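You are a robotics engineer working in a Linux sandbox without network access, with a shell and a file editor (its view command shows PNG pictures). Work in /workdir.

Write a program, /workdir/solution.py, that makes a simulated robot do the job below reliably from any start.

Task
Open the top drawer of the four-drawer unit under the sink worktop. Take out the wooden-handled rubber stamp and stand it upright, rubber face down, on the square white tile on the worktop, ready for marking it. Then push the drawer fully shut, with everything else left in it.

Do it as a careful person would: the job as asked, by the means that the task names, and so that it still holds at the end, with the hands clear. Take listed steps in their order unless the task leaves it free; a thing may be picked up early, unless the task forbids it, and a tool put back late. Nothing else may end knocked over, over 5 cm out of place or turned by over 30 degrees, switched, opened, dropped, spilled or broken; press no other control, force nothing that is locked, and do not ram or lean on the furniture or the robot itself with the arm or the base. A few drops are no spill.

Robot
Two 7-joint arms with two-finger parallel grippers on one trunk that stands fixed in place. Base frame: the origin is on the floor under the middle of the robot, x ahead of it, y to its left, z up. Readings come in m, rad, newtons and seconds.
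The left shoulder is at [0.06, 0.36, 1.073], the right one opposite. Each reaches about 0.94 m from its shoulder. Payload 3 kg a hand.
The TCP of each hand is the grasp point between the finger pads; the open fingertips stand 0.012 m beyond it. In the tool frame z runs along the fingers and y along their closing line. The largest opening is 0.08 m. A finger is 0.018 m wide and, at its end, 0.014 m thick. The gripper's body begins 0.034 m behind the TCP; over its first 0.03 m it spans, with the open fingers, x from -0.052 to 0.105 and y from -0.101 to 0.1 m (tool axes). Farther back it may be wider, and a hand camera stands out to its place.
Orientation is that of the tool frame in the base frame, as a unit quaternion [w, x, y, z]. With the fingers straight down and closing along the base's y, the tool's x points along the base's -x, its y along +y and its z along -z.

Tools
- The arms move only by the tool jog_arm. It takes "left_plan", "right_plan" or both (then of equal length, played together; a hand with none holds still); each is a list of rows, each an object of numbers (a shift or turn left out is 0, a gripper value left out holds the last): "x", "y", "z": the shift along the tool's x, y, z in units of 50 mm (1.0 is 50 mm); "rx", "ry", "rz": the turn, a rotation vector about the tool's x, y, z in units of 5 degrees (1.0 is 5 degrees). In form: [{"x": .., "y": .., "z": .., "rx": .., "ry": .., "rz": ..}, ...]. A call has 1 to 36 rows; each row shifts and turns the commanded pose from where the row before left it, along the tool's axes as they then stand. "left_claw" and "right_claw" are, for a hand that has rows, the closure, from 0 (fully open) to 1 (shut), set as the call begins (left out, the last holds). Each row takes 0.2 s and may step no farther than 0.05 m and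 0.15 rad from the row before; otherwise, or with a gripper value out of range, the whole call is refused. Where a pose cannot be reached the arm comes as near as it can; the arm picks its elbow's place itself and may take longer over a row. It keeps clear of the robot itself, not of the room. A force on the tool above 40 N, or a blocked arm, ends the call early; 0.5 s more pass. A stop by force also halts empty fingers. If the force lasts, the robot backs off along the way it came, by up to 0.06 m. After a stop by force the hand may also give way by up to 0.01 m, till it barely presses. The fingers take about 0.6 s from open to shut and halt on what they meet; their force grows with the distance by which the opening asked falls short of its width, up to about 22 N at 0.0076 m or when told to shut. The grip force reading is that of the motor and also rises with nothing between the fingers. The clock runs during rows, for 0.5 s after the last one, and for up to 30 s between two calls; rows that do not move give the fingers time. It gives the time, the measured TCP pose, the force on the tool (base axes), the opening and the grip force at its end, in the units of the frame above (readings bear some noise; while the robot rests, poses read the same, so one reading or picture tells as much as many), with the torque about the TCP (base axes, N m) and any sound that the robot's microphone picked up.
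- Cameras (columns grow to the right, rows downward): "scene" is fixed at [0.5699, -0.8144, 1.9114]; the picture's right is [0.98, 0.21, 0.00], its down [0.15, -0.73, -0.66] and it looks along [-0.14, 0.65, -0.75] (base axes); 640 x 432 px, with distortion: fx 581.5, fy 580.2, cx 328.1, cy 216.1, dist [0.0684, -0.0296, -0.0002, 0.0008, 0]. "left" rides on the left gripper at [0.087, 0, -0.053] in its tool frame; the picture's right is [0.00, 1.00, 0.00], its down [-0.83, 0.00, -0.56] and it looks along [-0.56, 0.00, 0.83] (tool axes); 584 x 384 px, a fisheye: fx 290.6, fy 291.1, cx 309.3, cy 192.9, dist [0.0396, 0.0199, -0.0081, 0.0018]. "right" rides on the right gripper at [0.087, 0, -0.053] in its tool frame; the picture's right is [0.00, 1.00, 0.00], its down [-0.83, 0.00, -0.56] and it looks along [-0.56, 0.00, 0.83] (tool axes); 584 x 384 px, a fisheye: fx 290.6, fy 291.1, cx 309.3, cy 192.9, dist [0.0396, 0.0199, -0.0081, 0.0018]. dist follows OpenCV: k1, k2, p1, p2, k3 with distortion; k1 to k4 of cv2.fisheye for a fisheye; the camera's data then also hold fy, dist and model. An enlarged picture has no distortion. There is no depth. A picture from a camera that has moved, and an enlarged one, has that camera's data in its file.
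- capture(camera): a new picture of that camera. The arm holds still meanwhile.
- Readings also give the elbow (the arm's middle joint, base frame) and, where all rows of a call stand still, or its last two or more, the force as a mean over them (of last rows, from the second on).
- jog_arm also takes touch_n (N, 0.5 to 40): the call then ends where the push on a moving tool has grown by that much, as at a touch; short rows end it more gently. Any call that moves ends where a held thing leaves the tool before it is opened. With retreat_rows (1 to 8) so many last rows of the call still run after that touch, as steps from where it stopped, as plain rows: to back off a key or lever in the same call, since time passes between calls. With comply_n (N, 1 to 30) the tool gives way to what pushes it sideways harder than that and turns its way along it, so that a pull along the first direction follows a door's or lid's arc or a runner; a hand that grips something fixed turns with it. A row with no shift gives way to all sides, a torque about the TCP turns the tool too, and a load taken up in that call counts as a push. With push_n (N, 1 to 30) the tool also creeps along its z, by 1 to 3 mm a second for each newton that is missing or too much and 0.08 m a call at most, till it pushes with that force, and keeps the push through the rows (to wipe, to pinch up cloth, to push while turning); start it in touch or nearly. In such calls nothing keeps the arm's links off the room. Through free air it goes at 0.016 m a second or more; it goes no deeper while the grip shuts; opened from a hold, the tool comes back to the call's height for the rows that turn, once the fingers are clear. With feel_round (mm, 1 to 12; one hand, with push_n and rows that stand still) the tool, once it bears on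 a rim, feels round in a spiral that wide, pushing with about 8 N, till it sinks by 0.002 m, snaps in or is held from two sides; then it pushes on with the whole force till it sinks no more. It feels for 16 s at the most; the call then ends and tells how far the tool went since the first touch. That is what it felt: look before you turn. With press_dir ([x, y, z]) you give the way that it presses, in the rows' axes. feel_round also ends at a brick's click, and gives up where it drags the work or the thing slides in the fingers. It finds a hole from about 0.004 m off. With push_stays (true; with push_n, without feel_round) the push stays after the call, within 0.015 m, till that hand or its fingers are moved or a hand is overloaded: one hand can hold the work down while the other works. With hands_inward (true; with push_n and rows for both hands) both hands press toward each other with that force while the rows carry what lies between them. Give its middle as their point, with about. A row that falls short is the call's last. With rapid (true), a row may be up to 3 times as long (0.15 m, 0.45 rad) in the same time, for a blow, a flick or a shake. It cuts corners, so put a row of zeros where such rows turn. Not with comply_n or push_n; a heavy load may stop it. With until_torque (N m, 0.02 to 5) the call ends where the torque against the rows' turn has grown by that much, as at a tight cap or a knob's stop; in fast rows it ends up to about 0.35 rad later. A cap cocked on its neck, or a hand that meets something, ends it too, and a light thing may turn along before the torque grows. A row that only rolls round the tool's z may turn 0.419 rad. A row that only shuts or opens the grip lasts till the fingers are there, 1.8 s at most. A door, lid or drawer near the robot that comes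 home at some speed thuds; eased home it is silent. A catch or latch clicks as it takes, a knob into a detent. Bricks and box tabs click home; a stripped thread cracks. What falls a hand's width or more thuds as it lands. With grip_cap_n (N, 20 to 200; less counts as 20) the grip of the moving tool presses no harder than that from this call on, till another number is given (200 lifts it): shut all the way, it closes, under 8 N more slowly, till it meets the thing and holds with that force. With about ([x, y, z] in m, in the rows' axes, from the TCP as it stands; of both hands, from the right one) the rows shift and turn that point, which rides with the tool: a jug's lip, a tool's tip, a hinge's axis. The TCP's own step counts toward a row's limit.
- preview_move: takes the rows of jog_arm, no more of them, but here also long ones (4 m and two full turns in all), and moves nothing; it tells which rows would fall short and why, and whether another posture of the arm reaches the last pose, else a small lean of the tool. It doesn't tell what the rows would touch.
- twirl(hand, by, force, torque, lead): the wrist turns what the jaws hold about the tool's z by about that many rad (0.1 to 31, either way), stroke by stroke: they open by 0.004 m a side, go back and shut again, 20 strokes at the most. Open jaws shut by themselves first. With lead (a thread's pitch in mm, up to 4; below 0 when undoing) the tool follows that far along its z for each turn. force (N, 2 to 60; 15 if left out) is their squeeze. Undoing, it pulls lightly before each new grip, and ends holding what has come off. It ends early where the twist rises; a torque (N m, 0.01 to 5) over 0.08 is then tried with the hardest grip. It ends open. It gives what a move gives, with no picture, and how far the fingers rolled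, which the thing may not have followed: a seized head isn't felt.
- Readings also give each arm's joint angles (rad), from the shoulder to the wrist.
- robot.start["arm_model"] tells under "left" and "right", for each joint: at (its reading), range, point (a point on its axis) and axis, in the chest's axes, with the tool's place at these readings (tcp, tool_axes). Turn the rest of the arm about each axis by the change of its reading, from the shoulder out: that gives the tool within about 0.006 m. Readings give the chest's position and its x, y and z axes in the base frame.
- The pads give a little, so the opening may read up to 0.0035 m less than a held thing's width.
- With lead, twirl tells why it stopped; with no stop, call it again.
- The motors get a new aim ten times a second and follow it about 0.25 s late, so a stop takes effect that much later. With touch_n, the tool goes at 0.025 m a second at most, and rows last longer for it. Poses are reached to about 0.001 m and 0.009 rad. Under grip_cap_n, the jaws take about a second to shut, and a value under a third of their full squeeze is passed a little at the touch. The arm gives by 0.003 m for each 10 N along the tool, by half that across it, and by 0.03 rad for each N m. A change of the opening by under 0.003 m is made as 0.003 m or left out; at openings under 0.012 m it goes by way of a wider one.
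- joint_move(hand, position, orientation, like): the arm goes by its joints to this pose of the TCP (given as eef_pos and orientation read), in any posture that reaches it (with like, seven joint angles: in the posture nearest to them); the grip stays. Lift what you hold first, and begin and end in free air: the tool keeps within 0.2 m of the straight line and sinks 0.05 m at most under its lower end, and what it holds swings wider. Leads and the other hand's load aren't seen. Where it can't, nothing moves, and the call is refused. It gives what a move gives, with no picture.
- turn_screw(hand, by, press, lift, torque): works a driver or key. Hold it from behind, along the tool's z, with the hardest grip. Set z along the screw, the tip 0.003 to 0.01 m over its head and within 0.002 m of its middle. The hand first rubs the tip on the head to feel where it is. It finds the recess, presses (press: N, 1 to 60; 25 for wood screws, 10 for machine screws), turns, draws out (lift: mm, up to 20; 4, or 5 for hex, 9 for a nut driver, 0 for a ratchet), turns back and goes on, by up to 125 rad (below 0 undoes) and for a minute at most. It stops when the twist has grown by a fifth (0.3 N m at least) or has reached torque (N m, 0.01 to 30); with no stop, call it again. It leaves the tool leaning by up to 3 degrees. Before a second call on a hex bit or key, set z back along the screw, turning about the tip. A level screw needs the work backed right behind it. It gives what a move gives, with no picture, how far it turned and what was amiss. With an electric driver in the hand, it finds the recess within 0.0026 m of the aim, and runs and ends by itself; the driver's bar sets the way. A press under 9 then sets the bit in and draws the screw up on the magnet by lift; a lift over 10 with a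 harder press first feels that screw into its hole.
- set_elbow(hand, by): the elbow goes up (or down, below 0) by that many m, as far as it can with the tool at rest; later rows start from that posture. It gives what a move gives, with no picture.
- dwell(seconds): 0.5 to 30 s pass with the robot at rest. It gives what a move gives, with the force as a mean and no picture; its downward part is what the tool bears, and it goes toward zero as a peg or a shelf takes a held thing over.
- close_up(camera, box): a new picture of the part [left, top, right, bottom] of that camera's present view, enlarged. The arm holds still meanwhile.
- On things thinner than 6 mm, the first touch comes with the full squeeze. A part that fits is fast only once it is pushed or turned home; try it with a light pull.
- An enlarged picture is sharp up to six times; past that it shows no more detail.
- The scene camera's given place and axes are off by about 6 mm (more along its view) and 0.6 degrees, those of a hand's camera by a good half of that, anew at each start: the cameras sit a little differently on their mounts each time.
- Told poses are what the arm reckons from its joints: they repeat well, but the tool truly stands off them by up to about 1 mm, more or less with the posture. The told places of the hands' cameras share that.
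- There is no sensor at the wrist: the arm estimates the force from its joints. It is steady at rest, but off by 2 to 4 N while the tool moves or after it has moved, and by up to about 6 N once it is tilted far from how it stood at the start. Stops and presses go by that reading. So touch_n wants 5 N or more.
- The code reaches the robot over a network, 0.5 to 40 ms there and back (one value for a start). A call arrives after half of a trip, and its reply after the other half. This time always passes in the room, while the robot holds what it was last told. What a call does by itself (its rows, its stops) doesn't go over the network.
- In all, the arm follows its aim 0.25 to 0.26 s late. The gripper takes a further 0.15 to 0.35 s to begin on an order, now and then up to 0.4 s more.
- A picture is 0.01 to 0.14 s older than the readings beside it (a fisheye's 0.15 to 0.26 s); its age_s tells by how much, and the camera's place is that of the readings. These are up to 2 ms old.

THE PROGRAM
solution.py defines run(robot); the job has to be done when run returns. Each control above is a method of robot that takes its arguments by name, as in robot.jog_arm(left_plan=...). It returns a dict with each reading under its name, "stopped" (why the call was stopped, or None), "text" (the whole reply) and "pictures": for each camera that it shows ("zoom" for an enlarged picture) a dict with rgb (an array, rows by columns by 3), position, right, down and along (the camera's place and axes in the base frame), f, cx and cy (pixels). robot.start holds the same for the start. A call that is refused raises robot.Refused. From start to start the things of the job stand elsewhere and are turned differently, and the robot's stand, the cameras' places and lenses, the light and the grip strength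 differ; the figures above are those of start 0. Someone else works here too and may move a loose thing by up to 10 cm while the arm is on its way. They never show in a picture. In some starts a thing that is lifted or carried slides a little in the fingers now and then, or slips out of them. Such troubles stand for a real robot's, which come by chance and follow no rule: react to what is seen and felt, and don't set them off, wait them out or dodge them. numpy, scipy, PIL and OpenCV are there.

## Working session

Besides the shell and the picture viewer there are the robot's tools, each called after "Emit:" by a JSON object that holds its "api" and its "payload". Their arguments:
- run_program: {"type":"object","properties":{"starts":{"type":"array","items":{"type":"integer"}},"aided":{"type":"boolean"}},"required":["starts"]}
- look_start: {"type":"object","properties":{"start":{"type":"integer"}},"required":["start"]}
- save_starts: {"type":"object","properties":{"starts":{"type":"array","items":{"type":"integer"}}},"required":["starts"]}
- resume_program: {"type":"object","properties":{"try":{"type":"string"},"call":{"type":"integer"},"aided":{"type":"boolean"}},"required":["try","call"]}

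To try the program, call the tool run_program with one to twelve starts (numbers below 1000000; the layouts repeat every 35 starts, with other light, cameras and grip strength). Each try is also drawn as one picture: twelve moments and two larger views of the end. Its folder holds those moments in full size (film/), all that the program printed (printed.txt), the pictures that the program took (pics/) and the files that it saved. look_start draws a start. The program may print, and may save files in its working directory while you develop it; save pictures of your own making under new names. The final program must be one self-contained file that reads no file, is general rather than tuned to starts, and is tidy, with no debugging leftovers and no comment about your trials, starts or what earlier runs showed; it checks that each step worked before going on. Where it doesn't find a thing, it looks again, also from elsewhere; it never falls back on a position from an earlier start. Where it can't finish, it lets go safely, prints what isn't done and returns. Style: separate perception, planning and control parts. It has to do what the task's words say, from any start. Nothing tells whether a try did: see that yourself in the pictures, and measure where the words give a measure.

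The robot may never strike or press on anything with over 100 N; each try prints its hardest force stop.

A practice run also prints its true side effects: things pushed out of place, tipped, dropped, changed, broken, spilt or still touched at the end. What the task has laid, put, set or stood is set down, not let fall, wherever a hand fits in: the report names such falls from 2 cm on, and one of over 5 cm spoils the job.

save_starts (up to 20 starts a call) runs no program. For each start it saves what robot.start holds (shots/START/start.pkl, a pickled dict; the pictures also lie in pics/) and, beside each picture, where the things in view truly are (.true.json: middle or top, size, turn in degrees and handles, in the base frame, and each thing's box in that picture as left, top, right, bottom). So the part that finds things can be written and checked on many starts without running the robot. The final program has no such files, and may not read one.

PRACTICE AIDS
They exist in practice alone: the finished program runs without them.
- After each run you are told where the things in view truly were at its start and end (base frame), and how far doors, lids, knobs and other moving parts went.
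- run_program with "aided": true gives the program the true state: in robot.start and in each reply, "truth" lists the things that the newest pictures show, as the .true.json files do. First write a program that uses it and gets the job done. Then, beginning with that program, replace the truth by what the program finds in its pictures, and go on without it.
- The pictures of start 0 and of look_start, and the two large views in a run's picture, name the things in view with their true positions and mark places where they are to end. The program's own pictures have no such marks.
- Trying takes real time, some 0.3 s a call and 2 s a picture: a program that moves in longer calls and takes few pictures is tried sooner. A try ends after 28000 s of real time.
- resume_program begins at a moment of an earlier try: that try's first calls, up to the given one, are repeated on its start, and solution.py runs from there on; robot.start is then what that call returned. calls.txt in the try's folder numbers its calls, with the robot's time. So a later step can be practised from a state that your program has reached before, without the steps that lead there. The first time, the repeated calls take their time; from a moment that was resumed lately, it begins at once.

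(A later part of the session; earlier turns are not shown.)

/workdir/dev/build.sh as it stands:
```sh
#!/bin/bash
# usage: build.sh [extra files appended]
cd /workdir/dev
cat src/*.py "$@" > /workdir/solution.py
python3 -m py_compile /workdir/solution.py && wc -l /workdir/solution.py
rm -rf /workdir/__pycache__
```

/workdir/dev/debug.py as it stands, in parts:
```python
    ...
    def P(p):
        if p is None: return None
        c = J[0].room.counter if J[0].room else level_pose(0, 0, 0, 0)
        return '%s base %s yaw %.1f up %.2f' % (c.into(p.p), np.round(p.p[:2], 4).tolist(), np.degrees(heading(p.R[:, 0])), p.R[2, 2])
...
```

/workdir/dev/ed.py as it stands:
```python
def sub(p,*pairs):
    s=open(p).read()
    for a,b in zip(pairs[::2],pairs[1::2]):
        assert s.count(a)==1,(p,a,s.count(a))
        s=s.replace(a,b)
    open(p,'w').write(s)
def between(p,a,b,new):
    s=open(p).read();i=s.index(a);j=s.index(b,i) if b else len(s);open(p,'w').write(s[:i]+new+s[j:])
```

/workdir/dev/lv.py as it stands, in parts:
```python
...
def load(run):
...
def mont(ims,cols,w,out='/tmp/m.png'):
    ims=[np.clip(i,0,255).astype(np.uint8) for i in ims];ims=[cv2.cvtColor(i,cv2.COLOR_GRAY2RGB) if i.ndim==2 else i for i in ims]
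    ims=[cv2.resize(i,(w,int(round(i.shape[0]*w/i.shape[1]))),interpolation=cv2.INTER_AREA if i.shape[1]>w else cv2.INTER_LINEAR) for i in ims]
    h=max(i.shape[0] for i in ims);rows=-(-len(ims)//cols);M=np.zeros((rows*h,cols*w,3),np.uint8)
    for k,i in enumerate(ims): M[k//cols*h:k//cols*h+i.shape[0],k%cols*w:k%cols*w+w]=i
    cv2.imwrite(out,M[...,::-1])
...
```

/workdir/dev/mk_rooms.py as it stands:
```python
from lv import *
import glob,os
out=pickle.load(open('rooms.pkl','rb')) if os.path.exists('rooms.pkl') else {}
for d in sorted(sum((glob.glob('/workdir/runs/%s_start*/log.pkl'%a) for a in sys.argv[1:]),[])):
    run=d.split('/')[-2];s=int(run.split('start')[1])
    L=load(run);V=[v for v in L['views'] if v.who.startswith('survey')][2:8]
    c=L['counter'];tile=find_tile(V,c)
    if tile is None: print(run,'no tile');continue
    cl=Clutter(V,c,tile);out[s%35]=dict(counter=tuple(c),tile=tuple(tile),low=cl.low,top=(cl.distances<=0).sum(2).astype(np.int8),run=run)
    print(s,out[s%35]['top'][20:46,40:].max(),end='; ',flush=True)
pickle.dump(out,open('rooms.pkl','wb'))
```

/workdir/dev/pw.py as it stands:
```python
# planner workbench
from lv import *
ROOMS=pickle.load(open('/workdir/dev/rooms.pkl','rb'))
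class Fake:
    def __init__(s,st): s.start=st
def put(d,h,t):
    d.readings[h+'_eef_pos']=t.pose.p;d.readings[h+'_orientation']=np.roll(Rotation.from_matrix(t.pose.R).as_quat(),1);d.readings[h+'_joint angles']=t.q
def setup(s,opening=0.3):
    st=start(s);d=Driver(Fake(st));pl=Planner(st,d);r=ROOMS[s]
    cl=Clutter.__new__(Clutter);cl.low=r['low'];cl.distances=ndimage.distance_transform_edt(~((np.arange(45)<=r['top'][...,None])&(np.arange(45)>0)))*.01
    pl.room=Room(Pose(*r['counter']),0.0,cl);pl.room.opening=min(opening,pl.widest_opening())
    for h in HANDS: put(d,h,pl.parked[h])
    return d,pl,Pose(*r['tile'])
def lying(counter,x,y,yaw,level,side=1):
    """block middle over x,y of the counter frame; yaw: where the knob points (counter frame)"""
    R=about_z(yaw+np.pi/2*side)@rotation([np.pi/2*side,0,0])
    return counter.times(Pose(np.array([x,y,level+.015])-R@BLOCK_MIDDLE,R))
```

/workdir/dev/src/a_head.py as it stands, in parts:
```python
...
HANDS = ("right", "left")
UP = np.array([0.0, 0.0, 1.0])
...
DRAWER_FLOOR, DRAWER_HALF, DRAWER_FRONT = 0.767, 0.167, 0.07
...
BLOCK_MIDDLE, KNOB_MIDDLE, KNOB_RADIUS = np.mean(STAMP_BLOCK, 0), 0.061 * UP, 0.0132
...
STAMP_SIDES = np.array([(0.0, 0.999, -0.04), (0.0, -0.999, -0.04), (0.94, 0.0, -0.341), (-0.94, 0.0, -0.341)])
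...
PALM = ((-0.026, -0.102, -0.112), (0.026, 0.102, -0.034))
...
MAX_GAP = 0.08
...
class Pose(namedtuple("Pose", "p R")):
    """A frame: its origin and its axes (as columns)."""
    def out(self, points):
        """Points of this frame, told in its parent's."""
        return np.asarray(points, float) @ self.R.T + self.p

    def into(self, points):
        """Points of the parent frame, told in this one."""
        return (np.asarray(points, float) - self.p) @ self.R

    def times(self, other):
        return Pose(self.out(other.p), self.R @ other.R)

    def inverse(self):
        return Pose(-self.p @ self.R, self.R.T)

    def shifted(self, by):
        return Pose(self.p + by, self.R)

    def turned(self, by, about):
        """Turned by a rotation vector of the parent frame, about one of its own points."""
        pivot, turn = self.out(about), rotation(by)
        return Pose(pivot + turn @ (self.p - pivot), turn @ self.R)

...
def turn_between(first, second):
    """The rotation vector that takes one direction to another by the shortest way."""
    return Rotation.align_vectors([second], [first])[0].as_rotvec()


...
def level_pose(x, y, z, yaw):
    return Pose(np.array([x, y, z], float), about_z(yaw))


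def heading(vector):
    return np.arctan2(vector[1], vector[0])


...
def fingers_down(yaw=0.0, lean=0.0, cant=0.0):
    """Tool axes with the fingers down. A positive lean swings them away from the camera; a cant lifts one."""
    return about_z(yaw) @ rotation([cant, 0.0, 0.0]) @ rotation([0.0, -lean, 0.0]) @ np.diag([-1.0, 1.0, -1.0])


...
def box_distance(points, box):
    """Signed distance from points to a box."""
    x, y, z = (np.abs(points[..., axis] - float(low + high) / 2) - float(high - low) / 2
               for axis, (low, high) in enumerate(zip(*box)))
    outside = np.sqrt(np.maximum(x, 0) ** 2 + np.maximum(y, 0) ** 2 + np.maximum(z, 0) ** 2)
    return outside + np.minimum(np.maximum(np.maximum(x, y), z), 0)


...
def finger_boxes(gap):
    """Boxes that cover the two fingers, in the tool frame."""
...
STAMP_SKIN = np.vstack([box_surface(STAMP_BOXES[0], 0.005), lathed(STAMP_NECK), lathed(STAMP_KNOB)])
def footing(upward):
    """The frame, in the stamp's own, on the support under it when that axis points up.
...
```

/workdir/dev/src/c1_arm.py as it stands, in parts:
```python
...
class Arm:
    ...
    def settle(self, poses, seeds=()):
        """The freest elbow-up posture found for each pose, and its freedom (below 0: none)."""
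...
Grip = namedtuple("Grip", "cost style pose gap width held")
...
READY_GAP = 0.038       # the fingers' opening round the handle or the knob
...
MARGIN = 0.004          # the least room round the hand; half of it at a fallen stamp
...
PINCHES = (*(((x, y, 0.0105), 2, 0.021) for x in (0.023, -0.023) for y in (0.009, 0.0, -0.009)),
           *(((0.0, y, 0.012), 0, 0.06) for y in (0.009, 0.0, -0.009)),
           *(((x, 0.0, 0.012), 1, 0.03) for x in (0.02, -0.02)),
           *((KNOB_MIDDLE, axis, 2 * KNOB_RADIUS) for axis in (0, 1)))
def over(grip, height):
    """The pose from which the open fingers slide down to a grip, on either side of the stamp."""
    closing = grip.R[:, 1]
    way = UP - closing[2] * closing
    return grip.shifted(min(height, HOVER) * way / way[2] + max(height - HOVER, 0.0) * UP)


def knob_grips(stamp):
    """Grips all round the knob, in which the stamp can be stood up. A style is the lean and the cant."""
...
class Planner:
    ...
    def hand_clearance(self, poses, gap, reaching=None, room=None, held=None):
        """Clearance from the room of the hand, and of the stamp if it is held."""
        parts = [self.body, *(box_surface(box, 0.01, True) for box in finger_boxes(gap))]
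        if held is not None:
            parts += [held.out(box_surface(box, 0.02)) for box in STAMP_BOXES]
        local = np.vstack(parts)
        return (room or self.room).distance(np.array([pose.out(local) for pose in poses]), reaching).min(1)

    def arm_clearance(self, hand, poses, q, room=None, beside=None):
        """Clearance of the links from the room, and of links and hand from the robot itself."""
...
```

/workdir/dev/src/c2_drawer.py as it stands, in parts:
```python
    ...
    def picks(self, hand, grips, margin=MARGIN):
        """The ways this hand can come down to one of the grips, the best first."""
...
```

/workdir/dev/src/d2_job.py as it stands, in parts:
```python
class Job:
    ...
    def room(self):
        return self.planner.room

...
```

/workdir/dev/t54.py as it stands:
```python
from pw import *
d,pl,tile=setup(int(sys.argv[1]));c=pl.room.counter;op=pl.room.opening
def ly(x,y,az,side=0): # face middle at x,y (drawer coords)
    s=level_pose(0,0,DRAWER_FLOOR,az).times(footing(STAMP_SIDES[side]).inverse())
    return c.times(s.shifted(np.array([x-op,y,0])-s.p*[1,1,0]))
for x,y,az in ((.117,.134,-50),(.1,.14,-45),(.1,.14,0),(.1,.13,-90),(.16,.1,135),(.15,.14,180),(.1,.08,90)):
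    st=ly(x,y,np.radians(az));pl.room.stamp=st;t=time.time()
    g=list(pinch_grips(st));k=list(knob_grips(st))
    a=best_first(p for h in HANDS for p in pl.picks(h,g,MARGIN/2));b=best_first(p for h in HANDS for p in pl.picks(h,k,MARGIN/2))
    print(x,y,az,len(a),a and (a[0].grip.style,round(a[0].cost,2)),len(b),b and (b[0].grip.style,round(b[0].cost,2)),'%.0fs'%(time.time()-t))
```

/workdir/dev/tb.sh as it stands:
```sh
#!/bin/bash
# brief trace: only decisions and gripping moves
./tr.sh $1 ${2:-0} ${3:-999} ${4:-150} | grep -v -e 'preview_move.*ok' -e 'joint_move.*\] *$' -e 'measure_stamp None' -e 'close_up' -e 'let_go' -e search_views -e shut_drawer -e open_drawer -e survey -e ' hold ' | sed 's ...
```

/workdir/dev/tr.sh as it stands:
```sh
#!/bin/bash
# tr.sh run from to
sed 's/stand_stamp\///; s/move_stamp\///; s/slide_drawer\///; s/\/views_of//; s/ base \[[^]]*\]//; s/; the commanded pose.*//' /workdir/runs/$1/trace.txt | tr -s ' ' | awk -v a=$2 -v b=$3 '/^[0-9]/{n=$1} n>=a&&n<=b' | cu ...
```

```bash
cd /workdir/dev && cat > t55.py <<'EOF'
from pw import *
d,pl,tile=setup(31);c=pl.room.counter;op=pl.room.opening
def gen(stamp,pinches,twists,cants,leans,rakes,spare=.018,mingap=READY_GAP):
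    skin = stamp.out(STAMP_SKIN)
    for (point, axis, width,short), side, rake in itertools.product(pinches, (1, -1), rakes):
        closing = side * stamp.R[:, axis]
        if abs(closing[2]) > 0.6: continue
        gap = MAX_GAP if rake else np.clip(width + spare, mingap, MAX_GAP)
        aside = rake * ((gap - width) / 2 - 0.006);out=[]
        for twist, cant, lean in itertools.product(twists, cants, leans):
            axes = fingers_down(heading(closing) - np.pi / 2 + twist, lean, np.arcsin(closing[2]) + cant)
            out.append(Pose(stamp.out(point) - short * axes[:, 2]+aside * axes[:, 1], axes))
        ok=(pl.hand_clearance(out,gap,'stamp')>.002)
        for pose in itertools.compress(out,ok):
            near = np.vstack([over(pose, height).into(skin) for height in (0.0, 0.02)])
            if min(box_distance(near, box).min() for box in (PALM, *finger_boxes(gap))) > 0.002 and pl.hand_clearance([over(pose,h) for h in (.015,.035,.07)],gap,'stamp').min()>.002: yield pose
A=(0,.22,-.22,.44,-.44);LE=(0,.3,-.3,.6,-.6)
blk=[(p,a,w,.004) for p,a,w in PINCHES if a==2]
V=dict(
 now=lambda s:gen(s,[(*p,.004) for p in PINCHES],A,A,LE,(0,1,-1)),
 knob8=lambda s:gen(s,[(KNOB_MIDDLE,0,.0264,.008)],A+(.66,-.66),A,LE,(0,),.012),
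 knob8rake=lambda s:gen(s,[(KNOB_MIDDLE,0,.0264,.008)],A+(.66,-.66,.88,-.88),A[:3],LE,(1,-1)),
 neck=lambda s:gen(s,[(.034*UP,0,.015,.008)],A,A,LE,(0,),.016,.03),
 blk_tw=lambda s:gen(s,blk,(.66,-.66,.88,-.88),A,LE,(0,),.036),
 blk_cant=lambda s:gen(s,blk,A,(.62,-.62),LE,(0,)),
 blk8=lambda s:gen(s,[((x,y,.0105),2,.021,.008) for x in (.026,-.026,0) for y in (.009,-.009)],A,A,LE,(0,)),
 long8=lambda s:gen(s,[((0,y,.012),0,.06,.008) for y in (.011,-.011)],A,(0,.11,-.11,.22,-.22),LE,(0,),.012),
 kg=lambda s:(g for g in knob_grips(s) if pl.hand_clearance([over(g.pose,h) for h in (0,.015,.035,.07)],g.gap,'stamp').min()>.002))
rng=np.random.default_rng(1);N=0;R=[]
for n in range(80):
    while True:
        u=STAMP_SIDES[rng.choice(2)];X,Y,W=rng.uniform(.11,.136)+rng.normal(0,.025),rng.uniform(.02,.14)+rng.normal(0,.025),rng.uniform(0,6.28)
        st=c.times(level_pose(X-op,Y,DRAWER_FLOOR,W)).times(footing(u).inverse());P=c.into(st.out(STAMP_SKIN))
        if P[:,0].min()+op>.069 and P[:,1].max()<.167: break
    if next(V['now'](st),None) is not None: continue
    r={k:sum(1 for _ in f(st)) for k,f in V.items() if k!='now'};R.append(list(r.values()))
    print('X%.2f Y%.2f W%.0f'%(X,Y,np.degrees(W)),{k:v for k,v in r.items() if v},flush=True)
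R=np.array(R);print(len(R),dict(zip(list(V)[1:],(R>0).sum(0))),(R.sum(1)==0).sum())
EOF
time python3 t55.py
```

```text
X0.15 Y0.09 W271 {'knob8rake': 4, 'blk_tw': 1, 'blk8': 14, 'long8': 1}
X0.12 Y0.12 W54 {'blk8': 5}
X0.13 Y0.11 W27 {'blk8': 1}
X0.13 Y0.11 W241 {'blk8': 18}
X0.14 Y0.12 W272 {}
X0.14 Y0.12 W290 {'knob8': 1, 'knob8rake': 1}
X0.12 Y0.11 W326 {'knob8rake': 2}
7 {'knob8': np.int64(1), 'knob8rake': np.int64(3), 'neck': np.int64(0), 'blk_tw': np.int64(1), 'blk_cant': np.int64(0), 'blk8': np.int64(4), 'long8': np.int64(1), 'kg': np.int64(0)} 1
real	0m22.004s
user	0m22.132s
sys	0m0.072s
```

```bash
cd /workdir/dev && cat > /tmp/e.py <<'EOF'
from ed import *
between('src/c1_arm.py',"    askew, skin = (0.0","class Candidates",'''    skin = stamp.out(STAMP_SKIN)
    askew, leans = 0.22 * np.array([0, 1, -1, 2, -2, 3, -3]), (0.0, 0.3, -0.3, 0.6, -0.6)
    for (point, axis, width), side, rake in itertools.product(PINCHES, (1, -1), (0, 1, -1)):
        closing = side * stamp.R[:, axis]
        if abs(closing[2]) > 0.6:
            continue
        gap = MAX_GAP if rake else np.clip(width + 0.018, READY_GAP, MAX_GAP)
        aside = rake * ((gap - width) / 2 - 0.006)
        twists, cants = (askew, askew[:3]) if rake else (askew[:5], askew[:5])
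        for twist, cant, lean, short in itertools.product(twists, cants, leans, (0.004, 0.008)):
            axes = fingers_down(heading(closing) - np.pi / 2 + twist, lean, np.arcsin(closing[2]) + cant)
            centred = Pose(stamp.out(point) - short * axes[:, 2], axes)
            pose = centred.shifted(aside * axes[:, 1])
            near = np.vstack([over(pose, height).into(skin) for height in (0.0, 0.02)])
            if min(box_distance(near, box).min() for box in (PALM, *finger_boxes(gap))) > 0.002:
                held = centred.inverse().times(stamp.turned(turn_between(closing, axes[:, 1]), point))
                cost = abs(twist) + 1.2 * abs(cant) + 0.3 * abs(lean) + 1.5 * abs(rake) + 250 * short
                yield Grip(cost, (axis, twist, cant, lean, rake), pose, gap, width, held)


''')
EOF
PYTHONPATH=. python3 /tmp/e.py; ./build.sh debug.py; python3 t54.py 31
```

```text
1921 /workdir/solution.py
0.117 0.134 -50 31 ((0, np.float64(0.0), np.float64(0.0), -0.6, 0), np.float64(3.96)) 4 ((-1.15, 0.0), np.float64(2.19)) 5s
0.1 0.14 -45 4 ((0, np.float64(-0.22), np.float64(0.0), -0.6, 1), np.float64(5.55)) 0 [] 5s
0.1 0.14 0 0 [] 0 [] 5s
0.1 0.13 -90 8 ((2, np.float64(0.44), np.float64(-0.44), 0.0, 0), np.float64(4.06)) 0 [] 5s
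0.16 0.1 135 61 ((2, np.float64(-0.22), np.float64(-0.44), 0.0, 0), np.float64(3.03)) 0 [] 5s
0.15 0.14 180 3 ((2, np.float64(0.22), np.float64(0.22), 0.3, -1), np.float64(5.7)) 0 [] 5s
0.1 0.08 90 26 ((2, np.float64(0.44), np.float64(-0.44), 0.0, 0), np.float64(3.35)) 0 [] 5s
```

Emit:
{"api": "run_program", "payload": {"starts": [69,51,41,47,49,52,53,66,67,68,44,36]}}

```text
start 69: the program ran to its end; ended at 243 s after 136 calls; force stops 0; side effects: none; picture: runs/024_start69/film.png
truly, at the start (base frame, m): top worktop drawer middle [0.926, -0.037, 0.788], slid to 0.0 (shut 0.0, open 0.475); blank tile middle [0.924, 0.085, 0.913], turned -153.0 degrees; sponge middle [0.798, 0.12, 0.926]; storage jar lid middle [0.998, -0.2, 1.004], turned -90.0 degrees; storage jar middle [0.998, -0.2, 0.96], turned -90.0 degrees
truly, at the end (base frame, m): top worktop drawer middle [0.926, -0.037, 0.788], slid to 0.0 (shut 0.0, open 0.475); rubber stamp middle [0.926, 0.085, 0.954], turned -178.0 degrees; blank tile middle [0.924, 0.085, 0.913], turned -153.0 degrees
truly, parts that move: top worktop drawer slides from 0 (shut) to 475 (open) mm: 0 at the start, 0 to 300.1 on the way, 0 at the end; water spray trigger turns from 0 (shut) to 20 (open) degrees: -0 at the start, -0 to -0 on the way, -0 at the end; second worktop drawer slides from 0 (shut) to 475 (open) mm: 0 at the start, 0 to 0 on the way, 0 at the end; third worktop drawer slides from 0 (shut) to 475 (open) mm: 0 at the start, 0 to 0 on the way, 0 at the end; tap lever turns from 0 (shut) to 40 (open) degrees: -0 at the start, -0 to -0 on the way, -0 at the end
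The stamp stands on the tile and the drawer is shut.

start 51: the program ran to its end; ended at 220 s after 123 calls; force stops 0; side effects: none; picture: runs/024_start51/film.png
truly, at the start (base frame, m): top worktop drawer middle [0.876, -0.187, 0.788], slid to 0.0 (shut 0.0, open 0.475); blank tile middle [0.929, -0.048, 0.913], turned -52.0 degrees; sponge middle [0.748, -0.03, 0.926]
truly, at the end (base frame, m): top worktop drawer middle [0.876, -0.187, 0.788], slid to 0.0002 (shut 0.0, open 0.475); rubber stamp middle [0.929, -0.049, 0.954], turned 178.0 degrees; blank tile middle [0.929, -0.048, 0.913], turned -52.0 degrees
truly, parts that move: top worktop drawer slides from 0 (shut) to 475 (open) mm: 0 at the start, 0 to 299.2 on the way, 0.2 at the end; water spray trigger turns from 0 (shut) to 20 (open) degrees: -0 at the start, -0 to -0 on the way, -0 at the end; second worktop drawer slides from 0 (shut) to 475 (open) mm: 0 at the start, 0 to 0 on the way, 0 at the end; third worktop drawer slides from 0 (shut) to 475 (open) mm: 0 at the start, 0 to 0 on the way, 0 at the end; tap lever turns from 0 (shut) to 40 (open) degrees: -0 at the start, -0 to -0 on the way, -0 at the end; tap spout turns from 0 (shut) to 60 (open) degrees: 0 at the start, 0 to 0 on the way, 0 at the end
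The stamp stands on the tile and the drawer is shut.

start 41: the program ran to its end; ended at 227 s after 124 calls; force stops 0; side effects: none; picture: runs/024_start41/film.png
truly, at the start (base frame, m): top worktop drawer middle [0.776, 0.014, 0.788], slid to 0.0 (shut 0.0, open 0.475); blank tile middle [0.886, 0.07, 0.913], turned -97.0 degrees; sponge middle [0.648, 0.17, 0.926]; storage jar lid middle [0.848, -0.15, 1.004], turned -90.0 degrees; storage jar middle [0.848, -0.15, 0.96], turned -90.0 degrees
truly, at the end (base frame, m): top worktop drawer middle [0.776, 0.014, 0.788], slid to 0.0 (shut 0.0, open 0.475); rubber stamp middle [0.886, 0.07, 0.954], turned 151.0 degrees; blank tile middle [0.886, 0.07, 0.913], turned -97.0 degrees
truly, parts that move: top worktop drawer slides from 0 (shut) to 475 (open) mm: 0 at the start, 0 to 297.8 on the way, 0 at the end; water spray trigger turns from 0 (shut) to 20 (open) degrees: -0 at the start, -0 to -0 on the way, -0 at the end; second worktop drawer slides from 0 (shut) to 475 (open) mm: 0 at the start, 0 to 0 on the way, 0 at the end; third worktop drawer slides from 0 (shut) to 475 (open) mm: 0 at the start, 0 to 0 on the way, 0 at the end; tap lever turns from 0 (shut) to 40 (open) degrees: -0 at the start, -0 to -0 on the way, -0 at the end; tap spout turns from 0 (shut) to 60 (open) degrees: 0 at the start, 0 to 0 on the way, 0 at the end
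The stamp stands on the tile and the drawer is shut.

start 47: the program ran to its end; ended at 230 s after 130 calls; force stops 0; side effects: none; picture: runs/024_start47/film.png
truly, at the start (base frame, m): top worktop drawer middle [0.822, 0.205, 0.788], slid to 0.0 (shut 0.0, open 0.475); blank tile middle [0.716, 0.305, 0.913], turned -141.0 degrees; sponge middle [0.621, 0.225, 0.926]; water spray trigger middle [0.882, 0.43, 1.09], turned to -0.0 degrees (shut 0.0, open 20.0)
truly, at the end (base frame, m): top worktop drawer middle [0.822, 0.205, 0.788], slid to 0.0 (shut 0.0, open 0.475); rubber stamp middle [0.715, 0.299, 0.954], turned 29.0 degrees; blank tile middle [0.716, 0.305, 0.913], turned -141.0 degrees; tap spout middle [0.615, 0.729, 1.182], turned to 0.0 degrees (shut 0.0, open 60.0); used mixing cup middle [0.119, 0.769, 0.955], turned -45.0 degrees
truly, parts that move: top worktop drawer slides from 0 (shut) to 475 (open) mm: 0 at the start, 0 to 299.7 on the way, 0 at the end; water spray trigger turns from 0 (shut) to 20 (open) degrees: -0 at the start, -0 to -0 on the way, -0 at the end; tap spout turns from 0 (shut) to 60 (open) degrees: 0 at the start, 0 to 0 on the way, 0 at the end; second worktop drawer slides from 0 (shut) to 475 (open) mm: 0 at the start, 0 to 0 on the way, 0 at the end; third worktop drawer slides from 0 (shut) to 475 (open) mm: 0 at the start, 0 to 0 on the way, 0 at the end; tap lever turns from 0 (shut) to 40 (open) degrees: -0 at the start, -0 to -0 on the way, -0 at the end
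The stamp stands on the tile and the drawer is shut.

start 49: the program ran to its end; ended at 191 s after 127 calls; force stops 0; side effects: none; picture: runs/024_start49/film.png
truly, at the start (base frame, m): top worktop drawer middle [0.826, -0.036, 0.788], slid to 0.0 (shut 0.0, open 0.475); blank tile middle [0.841, 0.067, 0.913], turned 95.0 degrees; sponge middle [0.698, 0.12, 0.926]
truly, at the end (base frame, m): top worktop drawer middle [0.49, -0.036, 0.788], slid to 0.3367 (shut 0.0, open 0.475); rubber stamp middle [0.33, -0.017, 0.804], turned -82.0 degrees; blank tile middle [0.841, 0.067, 0.913], turned 95.0 degrees
truly, parts that move: top worktop drawer slides from 0 (shut) to 475 (open) mm: 0 at the start, 0 to 336.7 on the way, 336.7 at the end; water spray trigger turns from 0 (shut) to 20 (open) degrees: -0 at the start, -0 to -0 on the way, -0 at the end; second worktop drawer slides from 0 (shut) to 475 (open) mm: 0 at the start, 0 to 0 on the way, 0 at the end; third worktop drawer slides from 0 (shut) to 475 (open) mm: 0 at the start, 0 to 0 on the way, 0 at the end
Setback: the stamp is out of sight or out of reach.
Setback: the stamp is out of sight or out of reach.
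Setback: the stamp is out of sight or out of reach.
Setback: the stamp is out of sight or out of reach.
Setback: the stamp is out of sight or out of reach.
Setback: the stamp is out of sight or out of reach.
Setback: the stamp is out of sight or out of reach.
Setback: the stamp is out of sight or out of reach.
Not done: stand the stamp on the tile; shut the drawer; see that the stamp still stands on the tile.

start 52: the program ran to its end; ended at 250 s after 135 calls; force stops 0; side effects: none; picture: runs/024_start52/film.png
truly, at the start (base frame, m): top worktop drawer middle [0.776, 0.013, 0.788], slid to 0.0 (shut 0.0, open 0.475); blank tile middle [0.882, 0.068, 0.913], turned 169.0 degrees; sponge middle [0.648, 0.17, 0.926]; storage jar lid middle [0.848, -0.15, 1.004], turned -90.0 degrees; storage jar middle [0.848, -0.15, 0.96], turned -90.0 degrees
truly, at the end (base frame, m): top worktop drawer middle [0.776, 0.013, 0.788], slid to 0.0001 (shut 0.0, open 0.475); rubber stamp middle [0.883, 0.069, 0.954], turned -178.0 degrees; blank tile middle [0.882, 0.068, 0.913], turned 169.0 degrees
truly, parts that move: top worktop drawer slides from 0 (shut) to 475 (open) mm: 0 at the start, 0 to 297.5 on the way, 0.1 at the end; water spray trigger turns from 0 (shut) to 20 (open) degrees: -0 at the start, -0 to -0 on the way, -0 at the end; second worktop drawer slides from 0 (shut) to 475 (open) mm: 0 at the start, 0 to 0 on the way, 0 at the end; third worktop drawer slides from 0 (shut) to 475 (open) mm: 0 at the start, 0 to 0 on the way, 0 at the end; tap spout turns from 0 (shut) to 60 (open) degrees: 0 at the start, 0 to 0 on the way, 0 at the end
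The stamp stands on the tile and the drawer is shut.

start 53: the program ran to its end; ended at 221 s after 125 calls; force stops 0; side effects: none; picture: runs/024_start53/film.png
truly, at the start (base frame, m): top worktop drawer middle [0.876, -0.087, 0.788], slid to 0.0 (shut 0.0, open 0.475); blank tile middle [0.926, -0.092, 0.913], turned -178.0 degrees; sponge middle [0.748, 0.07, 0.926]; storage jar lid middle [0.948, -0.25, 1.004], turned -90.0 degrees; storage jar middle [0.948, -0.25, 0.96], turned -90.0 degrees
truly, at the end (base frame, m): top worktop drawer middle [0.876, -0.087, 0.788], slid to 0.0001 (shut 0.0, open 0.475); rubber stamp middle [0.924, -0.09, 0.954], turned -47.0 degrees; blank tile middle [0.926, -0.092, 0.913], turned -178.0 degrees
truly, parts that move: top worktop drawer slides from 0 (shut) to 475 (open) mm: 0 at the start, 0 to 298.5 on the way, 0.1 at the end; water spray trigger turns from 0 (shut) to 20 (open) degrees: -0 at the start, -0 to -0 on the way, -0 at the end; second worktop drawer slides from 0 (shut) to 475 (open) mm: 0 at the start, 0 to 0 on the way, 0 at the end; third worktop drawer slides from 0 (shut) to 475 (open) mm: 0 at the start, 0 to 0 on the way, 0 at the end
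The stamp stands on the tile and the drawer is shut.

start 66: the program ran to its end; ended at 231 s after 129 calls; force stops 0; side effects: none; picture: runs/024_start66/film.png
truly, at the start (base frame, m): top worktop drawer middle [0.826, -0.037, 0.788], slid to 0.0 (shut 0.0, open 0.475); blank tile middle [0.828, 0.072, 0.913], turned -71.0 degrees; sponge middle [0.698, 0.12, 0.926]; storage jar lid middle [0.898, -0.2, 1.004], turned -90.0 degrees
truly, at the end (base frame, m): top worktop drawer middle [0.826, -0.037, 0.788], slid to 0.0 (shut 0.0, open 0.475); rubber stamp middle [0.826, 0.072, 0.954], turned 145.0 degrees; blank tile middle [0.828, 0.072, 0.913], turned -71.0 degrees
truly, parts that move: top worktop drawer slides from 0 (shut) to 475 (open) mm: 0 at the start, 0 to 301.4 on the way, 0 at the end; water spray trigger turns from 0 (shut) to 20 (open) degrees: -0 at the start, -0 to -0 on the way, -0 at the end; second worktop drawer slides from 0 (shut) to 475 (open) mm: 0 at the start, 0 to 0 on the way, 0 at the end; third worktop drawer slides from 0 (shut) to 475 (open) mm: 0 at the start, 0 to 0 on the way, 0 at the end; tap spout turns from 0 (shut) to 60 (open) degrees: 0 at the start, 0 to 0 on the way, 0 at the end
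The stamp stands on the tile and the drawer is shut.

start 67: the program ran to its end; ended at 244 s after 129 calls; force stops 1, the hardest at 40 N; side effects: none; picture: runs/024_start67/film.png
truly, at the start (base frame, m): top worktop drawer middle [0.976, 0.014, 0.788], slid to 0.0 (shut 0.0, open 0.475); blank tile middle [0.825, 0.008, 0.913], turned -76.0 degrees
truly, at the end (base frame, m): top worktop drawer middle [0.976, 0.014, 0.788], slid to 0.0 (shut 0.0, open 0.475); rubber stamp middle [0.826, 0.01, 0.954], turned -56.0 degrees; blank tile middle [0.825, 0.008, 0.913], turned -76.0 degrees
truly, parts that move: top worktop drawer slides from 0 (shut) to 475 (open) mm: 0 at the start, 0 to 299.2 on the way, 0 at the end; water spray trigger turns from 0 (shut) to 20 (open) degrees: -0 at the start, -0 to -0 on the way, -0 at the end; second worktop drawer slides from 0 (shut) to 475 (open) mm: 0 at the start, 0 to 0 on the way, 0 at the end; third worktop drawer slides from 0 (shut) to 475 (open) mm: 0 at the start, 0 to 0 on the way, 0 at the end
The stamp stands on the tile and the drawer is shut.

start 68: the program ran to its end; ended at 224 s after 127 calls; force stops 0; side effects: none; picture: runs/024_start68/film.png
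truly, at the start (base frame, m): top worktop drawer middle [0.893, 0.205, 0.788], slid to 0.0 (shut 0.0, open 0.475); blank tile middle [0.786, 0.07, 0.913], turned -178.0 degrees; sponge middle [0.692, 0.225, 0.926]
truly, at the end (base frame, m): top worktop drawer middle [0.893, 0.205, 0.788], slid to 0.0 (shut 0.0, open 0.475); rubber stamp middle [0.784, 0.073, 0.954], turned -50.0 degrees; blank tile middle [0.786, 0.07, 0.913], turned -178.0 degrees; used mixing cup middle [0.189, 0.769, 0.955], turned -45.0 degrees; tap spout middle [0.686, 0.729, 1.182], turned to 0.0 degrees (shut 0.0, open 60.0)
truly, parts that move: top worktop drawer slides from 0 (shut) to 475 (open) mm: 0 at the start, 0 to 296.7 on the way, 0 at the end; tap spout turns from 0 (shut) to 60 (open) degrees: 0 at the start, 0 to 0 on the way, 0 at the end; water spray trigger turns from 0 (shut) to 20 (open) degrees: -0 at the start, -0 to -0 on the way, -0 at the end; second worktop drawer slides from 0 (shut) to 475 (open) mm: 0 at the start, 0 to 0 on the way, 0 at the end; third worktop drawer slides from 0 (shut) to 475 (open) mm: 0 at the start, 0 to 0 on the way, 0 at the end
The stamp stands on the tile and the drawer is shut.

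start 44: the program ran to its end; ended at 237 s after 133 calls; force stops 0; side effects: none; picture: runs/024_start44/film.png
truly, at the start (base frame, m): top worktop drawer middle [1.026, 0.063, 0.788], slid to 0.0 (shut 0.0, open 0.475); blank tile middle [0.857, -0.095, 0.913], turned 41.0 degrees; sponge middle [0.898, 0.22, 0.926]
truly, at the end (base frame, m): top worktop drawer middle [1.026, 0.063, 0.788], slid to 0.0002 (shut 0.0, open 0.475); rubber stamp middle [0.858, -0.095, 0.954], turned -108.0 degrees; blank tile middle [0.857, -0.095, 0.913], turned 41.0 degrees
truly, parts that move: top worktop drawer slides from 0 (shut) to 475 (open) mm: 0 at the start, 0 to 300.3 on the way, 0.2 at the end; water spray trigger turns from 0 (shut) to 20 (open) degrees: -0 at the start, -0 to -0 on the way, -0 at the end; second worktop drawer slides from 0 (shut) to 475 (open) mm: 0 at the start, 0 to 0 on the way, 0 at the end; third worktop drawer slides from 0 (shut) to 475 (open) mm: 0 at the start, 0 to 0 on the way, 0 at the end
The stamp stands on the tile and the drawer is shut.

start 36: the program ran to its end; ended at 291 s after 158 calls; force stops 0; side effects: none; picture: runs/024_start36/film.png
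truly, at the start (base frame, m): top worktop drawer middle [0.926, 0.164, 0.788], slid to 0.0 (shut 0.0, open 0.475); blank tile middle [0.866, -0.016, 0.913], turned 40.0 degrees; sponge middle [0.798, 0.32, 0.926]
truly, at the end (base frame, m): top worktop drawer middle [0.926, 0.164, 0.788], slid to 0.0002 (shut 0.0, open 0.475); rubber stamp middle [0.869, -0.014, 0.954], turned -62.0 degrees; blank tile middle [0.866, -0.016, 0.913], turned 40.0 degrees
truly, parts that move: top worktop drawer slides from 0 (shut) to 475 (open) mm: 0 at the start, 0 to 300 on the way, 0.2 at the end; water spray trigger turns from 0 (shut) to 20 (open) degrees: -0 at the start, -0 to -0 on the way, -0 at the end; second worktop drawer slides from 0 (shut) to 475 (open) mm: 0 at the start, 0 to 0 on the way, 0 at the end; third worktop drawer slides from 0 (shut) to 475 (open) mm: 0 at the start, 0 to 0 on the way, 0 at the end
The stamp stands on the tile and the drawer is shut.
```

```bash
cd /workdir/dev && python3 mk_rooms.py 024; echo; ./tb.sh 024_start49 | head -14; grep -n -B3 -A3 "above 40\|force.*40\|over 40" /workdir/runs/024_start67/trace.txt | cut -c1-220 | head -20; for s in 69 51 41 47 52 53 66 67 68 44 36; do echo $s $(grep -h "pick " /workdir/runs/024_start$s/trace.txt) $(grep -c SHORT /workdir/runs/024_start$s/trace.txt) $(grep -c "posture off" /workdir/runs/024_start$s/trace.txt) $(grep -o "^cpu [0-9]*" /workdir/runs/024_start$s/trace.txt); done
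```

```text
36 4; 41 5; 44 3; 47 5; 49 4; 51 4; 52 5; 53 5; 66 5; 67 4; 68 4; 69 4; 
 find_counter [ 0.576 -0.039 0. ] yaw 0.0 up 1.00 
 refine_counter [0.003 0.002 0. ] yaw -0.1 up 1.00 [0.336 0.127 0.29 0.086 0.121 0.625 0.35 0.111 0.17 0.143 0.096 0.476]
 find_tile [0.264 0.104 0.917] yaw 3.9 up 1.00 0.76485896
 find_opening -0.0021 0.20219949
 find_opening 0.2990 0.18088827
 spot_stamp [-0.212 0.02 0.767] yaw -82.5 up 1.00 0.94 
 measure_stamp [-0.213 0.02 0.767] yaw -82.5 up 1.00 0.9203896689789174
64 101  l widen_drawer/slide_drawer [-0.325 -0.044 0.942] g0.0376 F [ 3.5 -1.6 0.6] 
65 103  l widen_drawer/slide_drawer [-0.326 -0.045 0.832] g0.0376 F [ 2.9 -1.8 2. ] 
66 104  l widen_drawer/take_handle [-0.301 -0.044 0.807] g0.0376 F [ 1.1 -0.4 0. ] 
67 106  l widen_drawer/take_handle [-0.301 -0.044 0.807] g0.0116 F [-0.3 -0.8 0.1] 
68 107  l widen_drawer/slide_leg/slide [-0.339 -0.045 0.807] g0.0116 F [ 4.9 -2.6 0.3] 
69 109  l widen_drawer/slide_drawer [-0.341 -0.045 0.808] g0.0376 F [ 1.5 -1. 0.3] 
70 110  l widen_drawer/slide_drawer [-0.363 -0.046 0.832] g0.0376 F [ 2.3 -2.2 1.5] 
38-    hold ('right', 1, 0.0, 0.0, 0.5) True
39-42 66 jog_arm r open_drawer/slide_drawer/take_handle [-0.093 -0.     0.805] g0.0377 F [ 3.1 -0.4 -0.6]  
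40-43 67 jog_arm r open_drawer/slide_drawer/take_handle [-0.093  0.     0.807] g0.0377 F [ 2.  -0.3 -0.2]  
41:44 68 jog_arm r open_drawer/slide_drawer/take_handle [-0.094 -0.     0.806] g0.0116 F [1.7 1.  1.1] stopped in row 1 (right hand): the force on the tool passed its limit at 40 N (the readings are from after the stop);
42-45 70 jog_arm r open_drawer/slide_drawer/take_handle [-0.094 -0.     0.806] g0.0117 F [2.6 1.4 0.9]  
43-46 74 jog_arm r open_drawer/slide_drawer/slide_leg/slide [-0.302 -0.     0.806] g0.0117 F [ 5.7  4.6 -0.6]  
44-47 76 jog_arm r open_drawer/slide_drawer [-0.302 -0.     0.806] g0.0377 F [ 4.4  0.  -0.5]  
69 pick left (-0.6, 0.3) 0.83 room 17.1 0 0 cpu 18
51 pick right (-0.72, -0.3) 1.66 room 23.3 0 0 cpu 20
41 pick left (-0.6, 0.0) 0.39 room 24.2 0 1 cpu 17
47 pick left (-0.15, 0.0) 0.18 room 17.8 0 0 cpu 21
52 pick left (-0.45, 0.3) 0.73 room 29.6 0 1 cpu 35
53 pick right (-0.72, 0.0) 0.78 room 17.7 0 1 cpu 19
66 pick left (0.0, -0.3) 0.88 room 11.9 0 0 cpu 19
67 pick right (-0.45, 0.15) 0.58 room 16.2 0 1 cpu 18
68 pick left (0.15, 0.0) 0.20 room 17.3 0 0 cpu 22
44 pick right (-0.45, 0.0) 0.69 room 22.2 0 0 cpu 20
36 pick left (0.0, 0.3) 1.82 room 4.0 pick right (-0.6, 0.0) 0.34 room 46.7 0 0 cpu 29
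```

```bash
cd /workdir/dev && cat > t56.py <<'EOF'
from pw import *
d,pl,tile=setup(14,.299);c=pl.room.counter;op=pl.room.opening
st=c.times(level_pose(-.213,.02,DRAWER_FLOOR,np.radians(-82.5)));pl.room.stamp=st
print(st.p,pickle.load(open('stamps.pkl','rb')).get(14))
G=list(knob_grips(st));hc=pl.hand_clearance([g.pose for g in G],READY_GAP,'stamp')
for i in np.argsort(-hc)[:14]:
    g=G[i];o=''
    for h in HANDS:
        q,f=pl.arms[h].settle([g.pose]);o+=' %s f%.2f arm%.3f'%(h[0],f[0],pl.arm_clearance(h,[g.pose],q)[0])
    print(g.style,'yaw %.0f'%np.degrees(heading(-g.pose.R[:,0])),'%.4f'%hc[i],o)
print((hc>MARGIN).sum(),[len(pl.picks(h,G)) for h in HANDS])
L=load('024_start49');V=[v for v in L['views'] if 'locate_stamp' in v.who];mont([V[0].rgb,V[1].rgb],2,450)
EOF
python3 t56.py
```

```text
[ 0.3677 -0.0168  0.767 ] None
(-1.5, -0.3) yaw -79 0.0044  r f0.78 arm-0.050 l f0.71 arm-0.053
(-1.5, 0.0) yaw -3 0.0039  r f0.78 arm-0.049 l f0.70 arm-0.052
(-1.5, 0.3) yaw 74 0.0038  r f0.79 arm-0.049 l f0.69 arm-0.053
(0.15, 0.0) yaw 177 0.0032  r f0.58 arm0.060 l f0.67 arm0.060
(-0.15, 0.0) yaw -3 0.0032  r f0.58 arm0.060 l f0.67 arm0.060
(0.15, 0.15) yaw 176 0.0032  r f0.66 arm0.059 l f0.61 arm0.059
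(-0.15, -0.15) yaw -4 0.0032  r f0.66 arm0.059 l f0.61 arm0.059
(-0.15, 0.15) yaw -1 0.0030  r f0.53 arm0.058 l f0.75 arm0.058
(0.15, -0.15) yaw 179 0.0030  r f0.52 arm0.058 l f0.75 arm0.058
(-1.3, -0.3) yaw -49 0.0024  r f0.88 arm-0.059 l f0.86 arm-0.059
(-1.3, 0.0) yaw -3 0.0023  r f0.92 arm-0.062 l f0.84 arm-0.062
(-1.3, 0.3) yaw 44 0.0022  r f0.93 arm-0.059 l f0.81 arm-0.059
(0.3, -0.15) yaw -180 0.0021  r f0.60 arm0.066 l f0.83 arm0.066
(-0.3, 0.15) yaw 0 0.0021  r f0.61 arm0.066 l f0.83 arm0.066
1 [0, 0]
```

View /tmp/m.png

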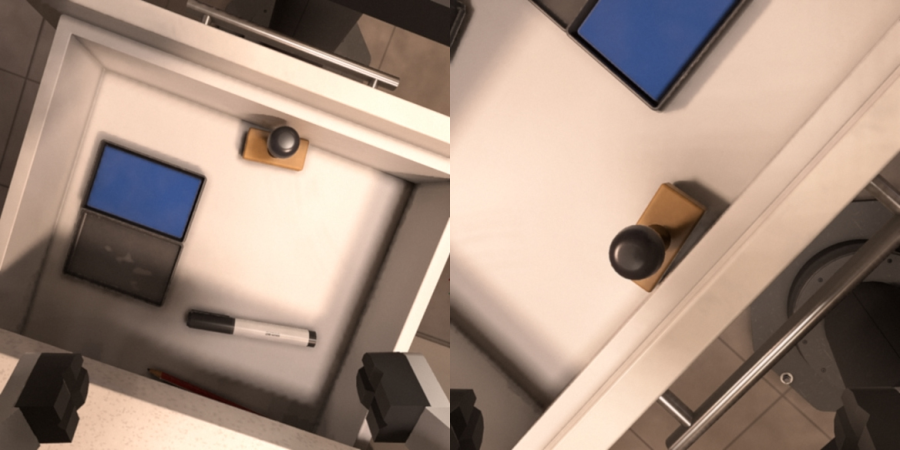

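```bash
cd /workdir/dev && cat > t57.py <<'EOF'
from pw import *
d,pl,tile=setup(14,.3);c=pl.room.counter;op=pl.room.opening
def grips(stamp,cants,shorts,offs,gap):
    for lean,cant,short,off in itertools.product((0,.15,-.15,.3,-.3,.45,-.45),cants,shorts,offs):
        t=fingers_down(0,lean,cant)
        for spin in np.radians(np.arange(0,360,10)):
            yield stamp.times(level_pose(*KNOB_MIDDLE,spin)).times(Pose(t@[off,0,-short],t))
C=(0,.15,-.15,.3,-.3,.42,-.42)
for name,a in dict(now=(C,(.002,),(0,),.038),short=(C,(.007,),(0,),.038),both=(C,(.007,),(.004,-.004),.038),cant=((.55,-.55),(.002,.007),(0,),.038)).items():
    print(name)
    for X in (.085,.092,.1,.11,.125,.14,.17):
        print('%.3f'%X,' '.join('%5.1f'%(1000*pl.hand_clearance(list(grips(c.times(level_pose(X-op,Y,DRAWER_FLOOR,0)),*a)),a[3],'stamp').max()) for Y in (0,.08,.11,.125,.137,.152)))
EOF
time python3 t57.py
```

```text
now
0.085   3.6   3.6   3.6   3.4  -3.0  -4.0
0.092  10.6  10.6  10.0   6.8  -3.0  -4.0
0.100  18.6  17.5  16.6   7.2  -0.8  -4.0
0.110  27.2  26.6  21.4   9.7   5.2   1.6
0.125  41.6  35.5  23.1  19.6  13.9   2.6
0.140  47.1  36.2  24.5  19.9  15.8   3.4
0.170  44.4  38.1  26.3  14.7  14.3   5.0
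short
0.085   4.4   4.4   4.4   4.2  -3.0  -4.0
0.092  11.4  11.4  11.4   8.7  -2.6  -4.0
0.100  19.4  19.4  18.8   9.2  -0.2  -3.3
0.110  29.0  28.8  23.3  11.3   7.2   3.8
0.125  43.8  38.7  25.9  22.2  17.3   5.0
0.140  52.1  39.5  28.0  22.3  18.6   5.0
0.170  48.1  41.1  29.0  17.2  14.3   5.0
both
0.085   8.3   8.3   8.3   7.4  -2.8  -4.0
0.092  15.3  15.3  14.8   8.2  -2.1  -3.8
0.100  22.8  22.8  22.4   9.3  -0.2  -2.8
0.110  32.4  32.4  24.0  11.5   7.9   6.1
0.125  46.1  39.4  26.0  22.1  17.9   7.6
0.140  52.3  39.3  28.8  24.8  18.4   8.3
0.170  48.0  42.4  30.2  20.0  14.3   9.0
cant
0.085   3.8   3.8   3.8   3.8  -2.0  -4.6
0.092  10.8  10.8  10.8   9.3  -0.9  -4.0
0.100  18.8  18.8  18.8   9.8   1.2  -2.0
0.110  26.2  26.2  24.2  12.2   8.5   3.8
0.125  34.5  34.5  27.0  23.0  18.8   3.8
0.140  37.7  38.3  31.0  21.8  15.8   3.8
0.170  34.0  33.5  29.5  15.8   7.0  -1.2
real	0m36.654s
user	0m31.272s
sys	0m5.577s
```

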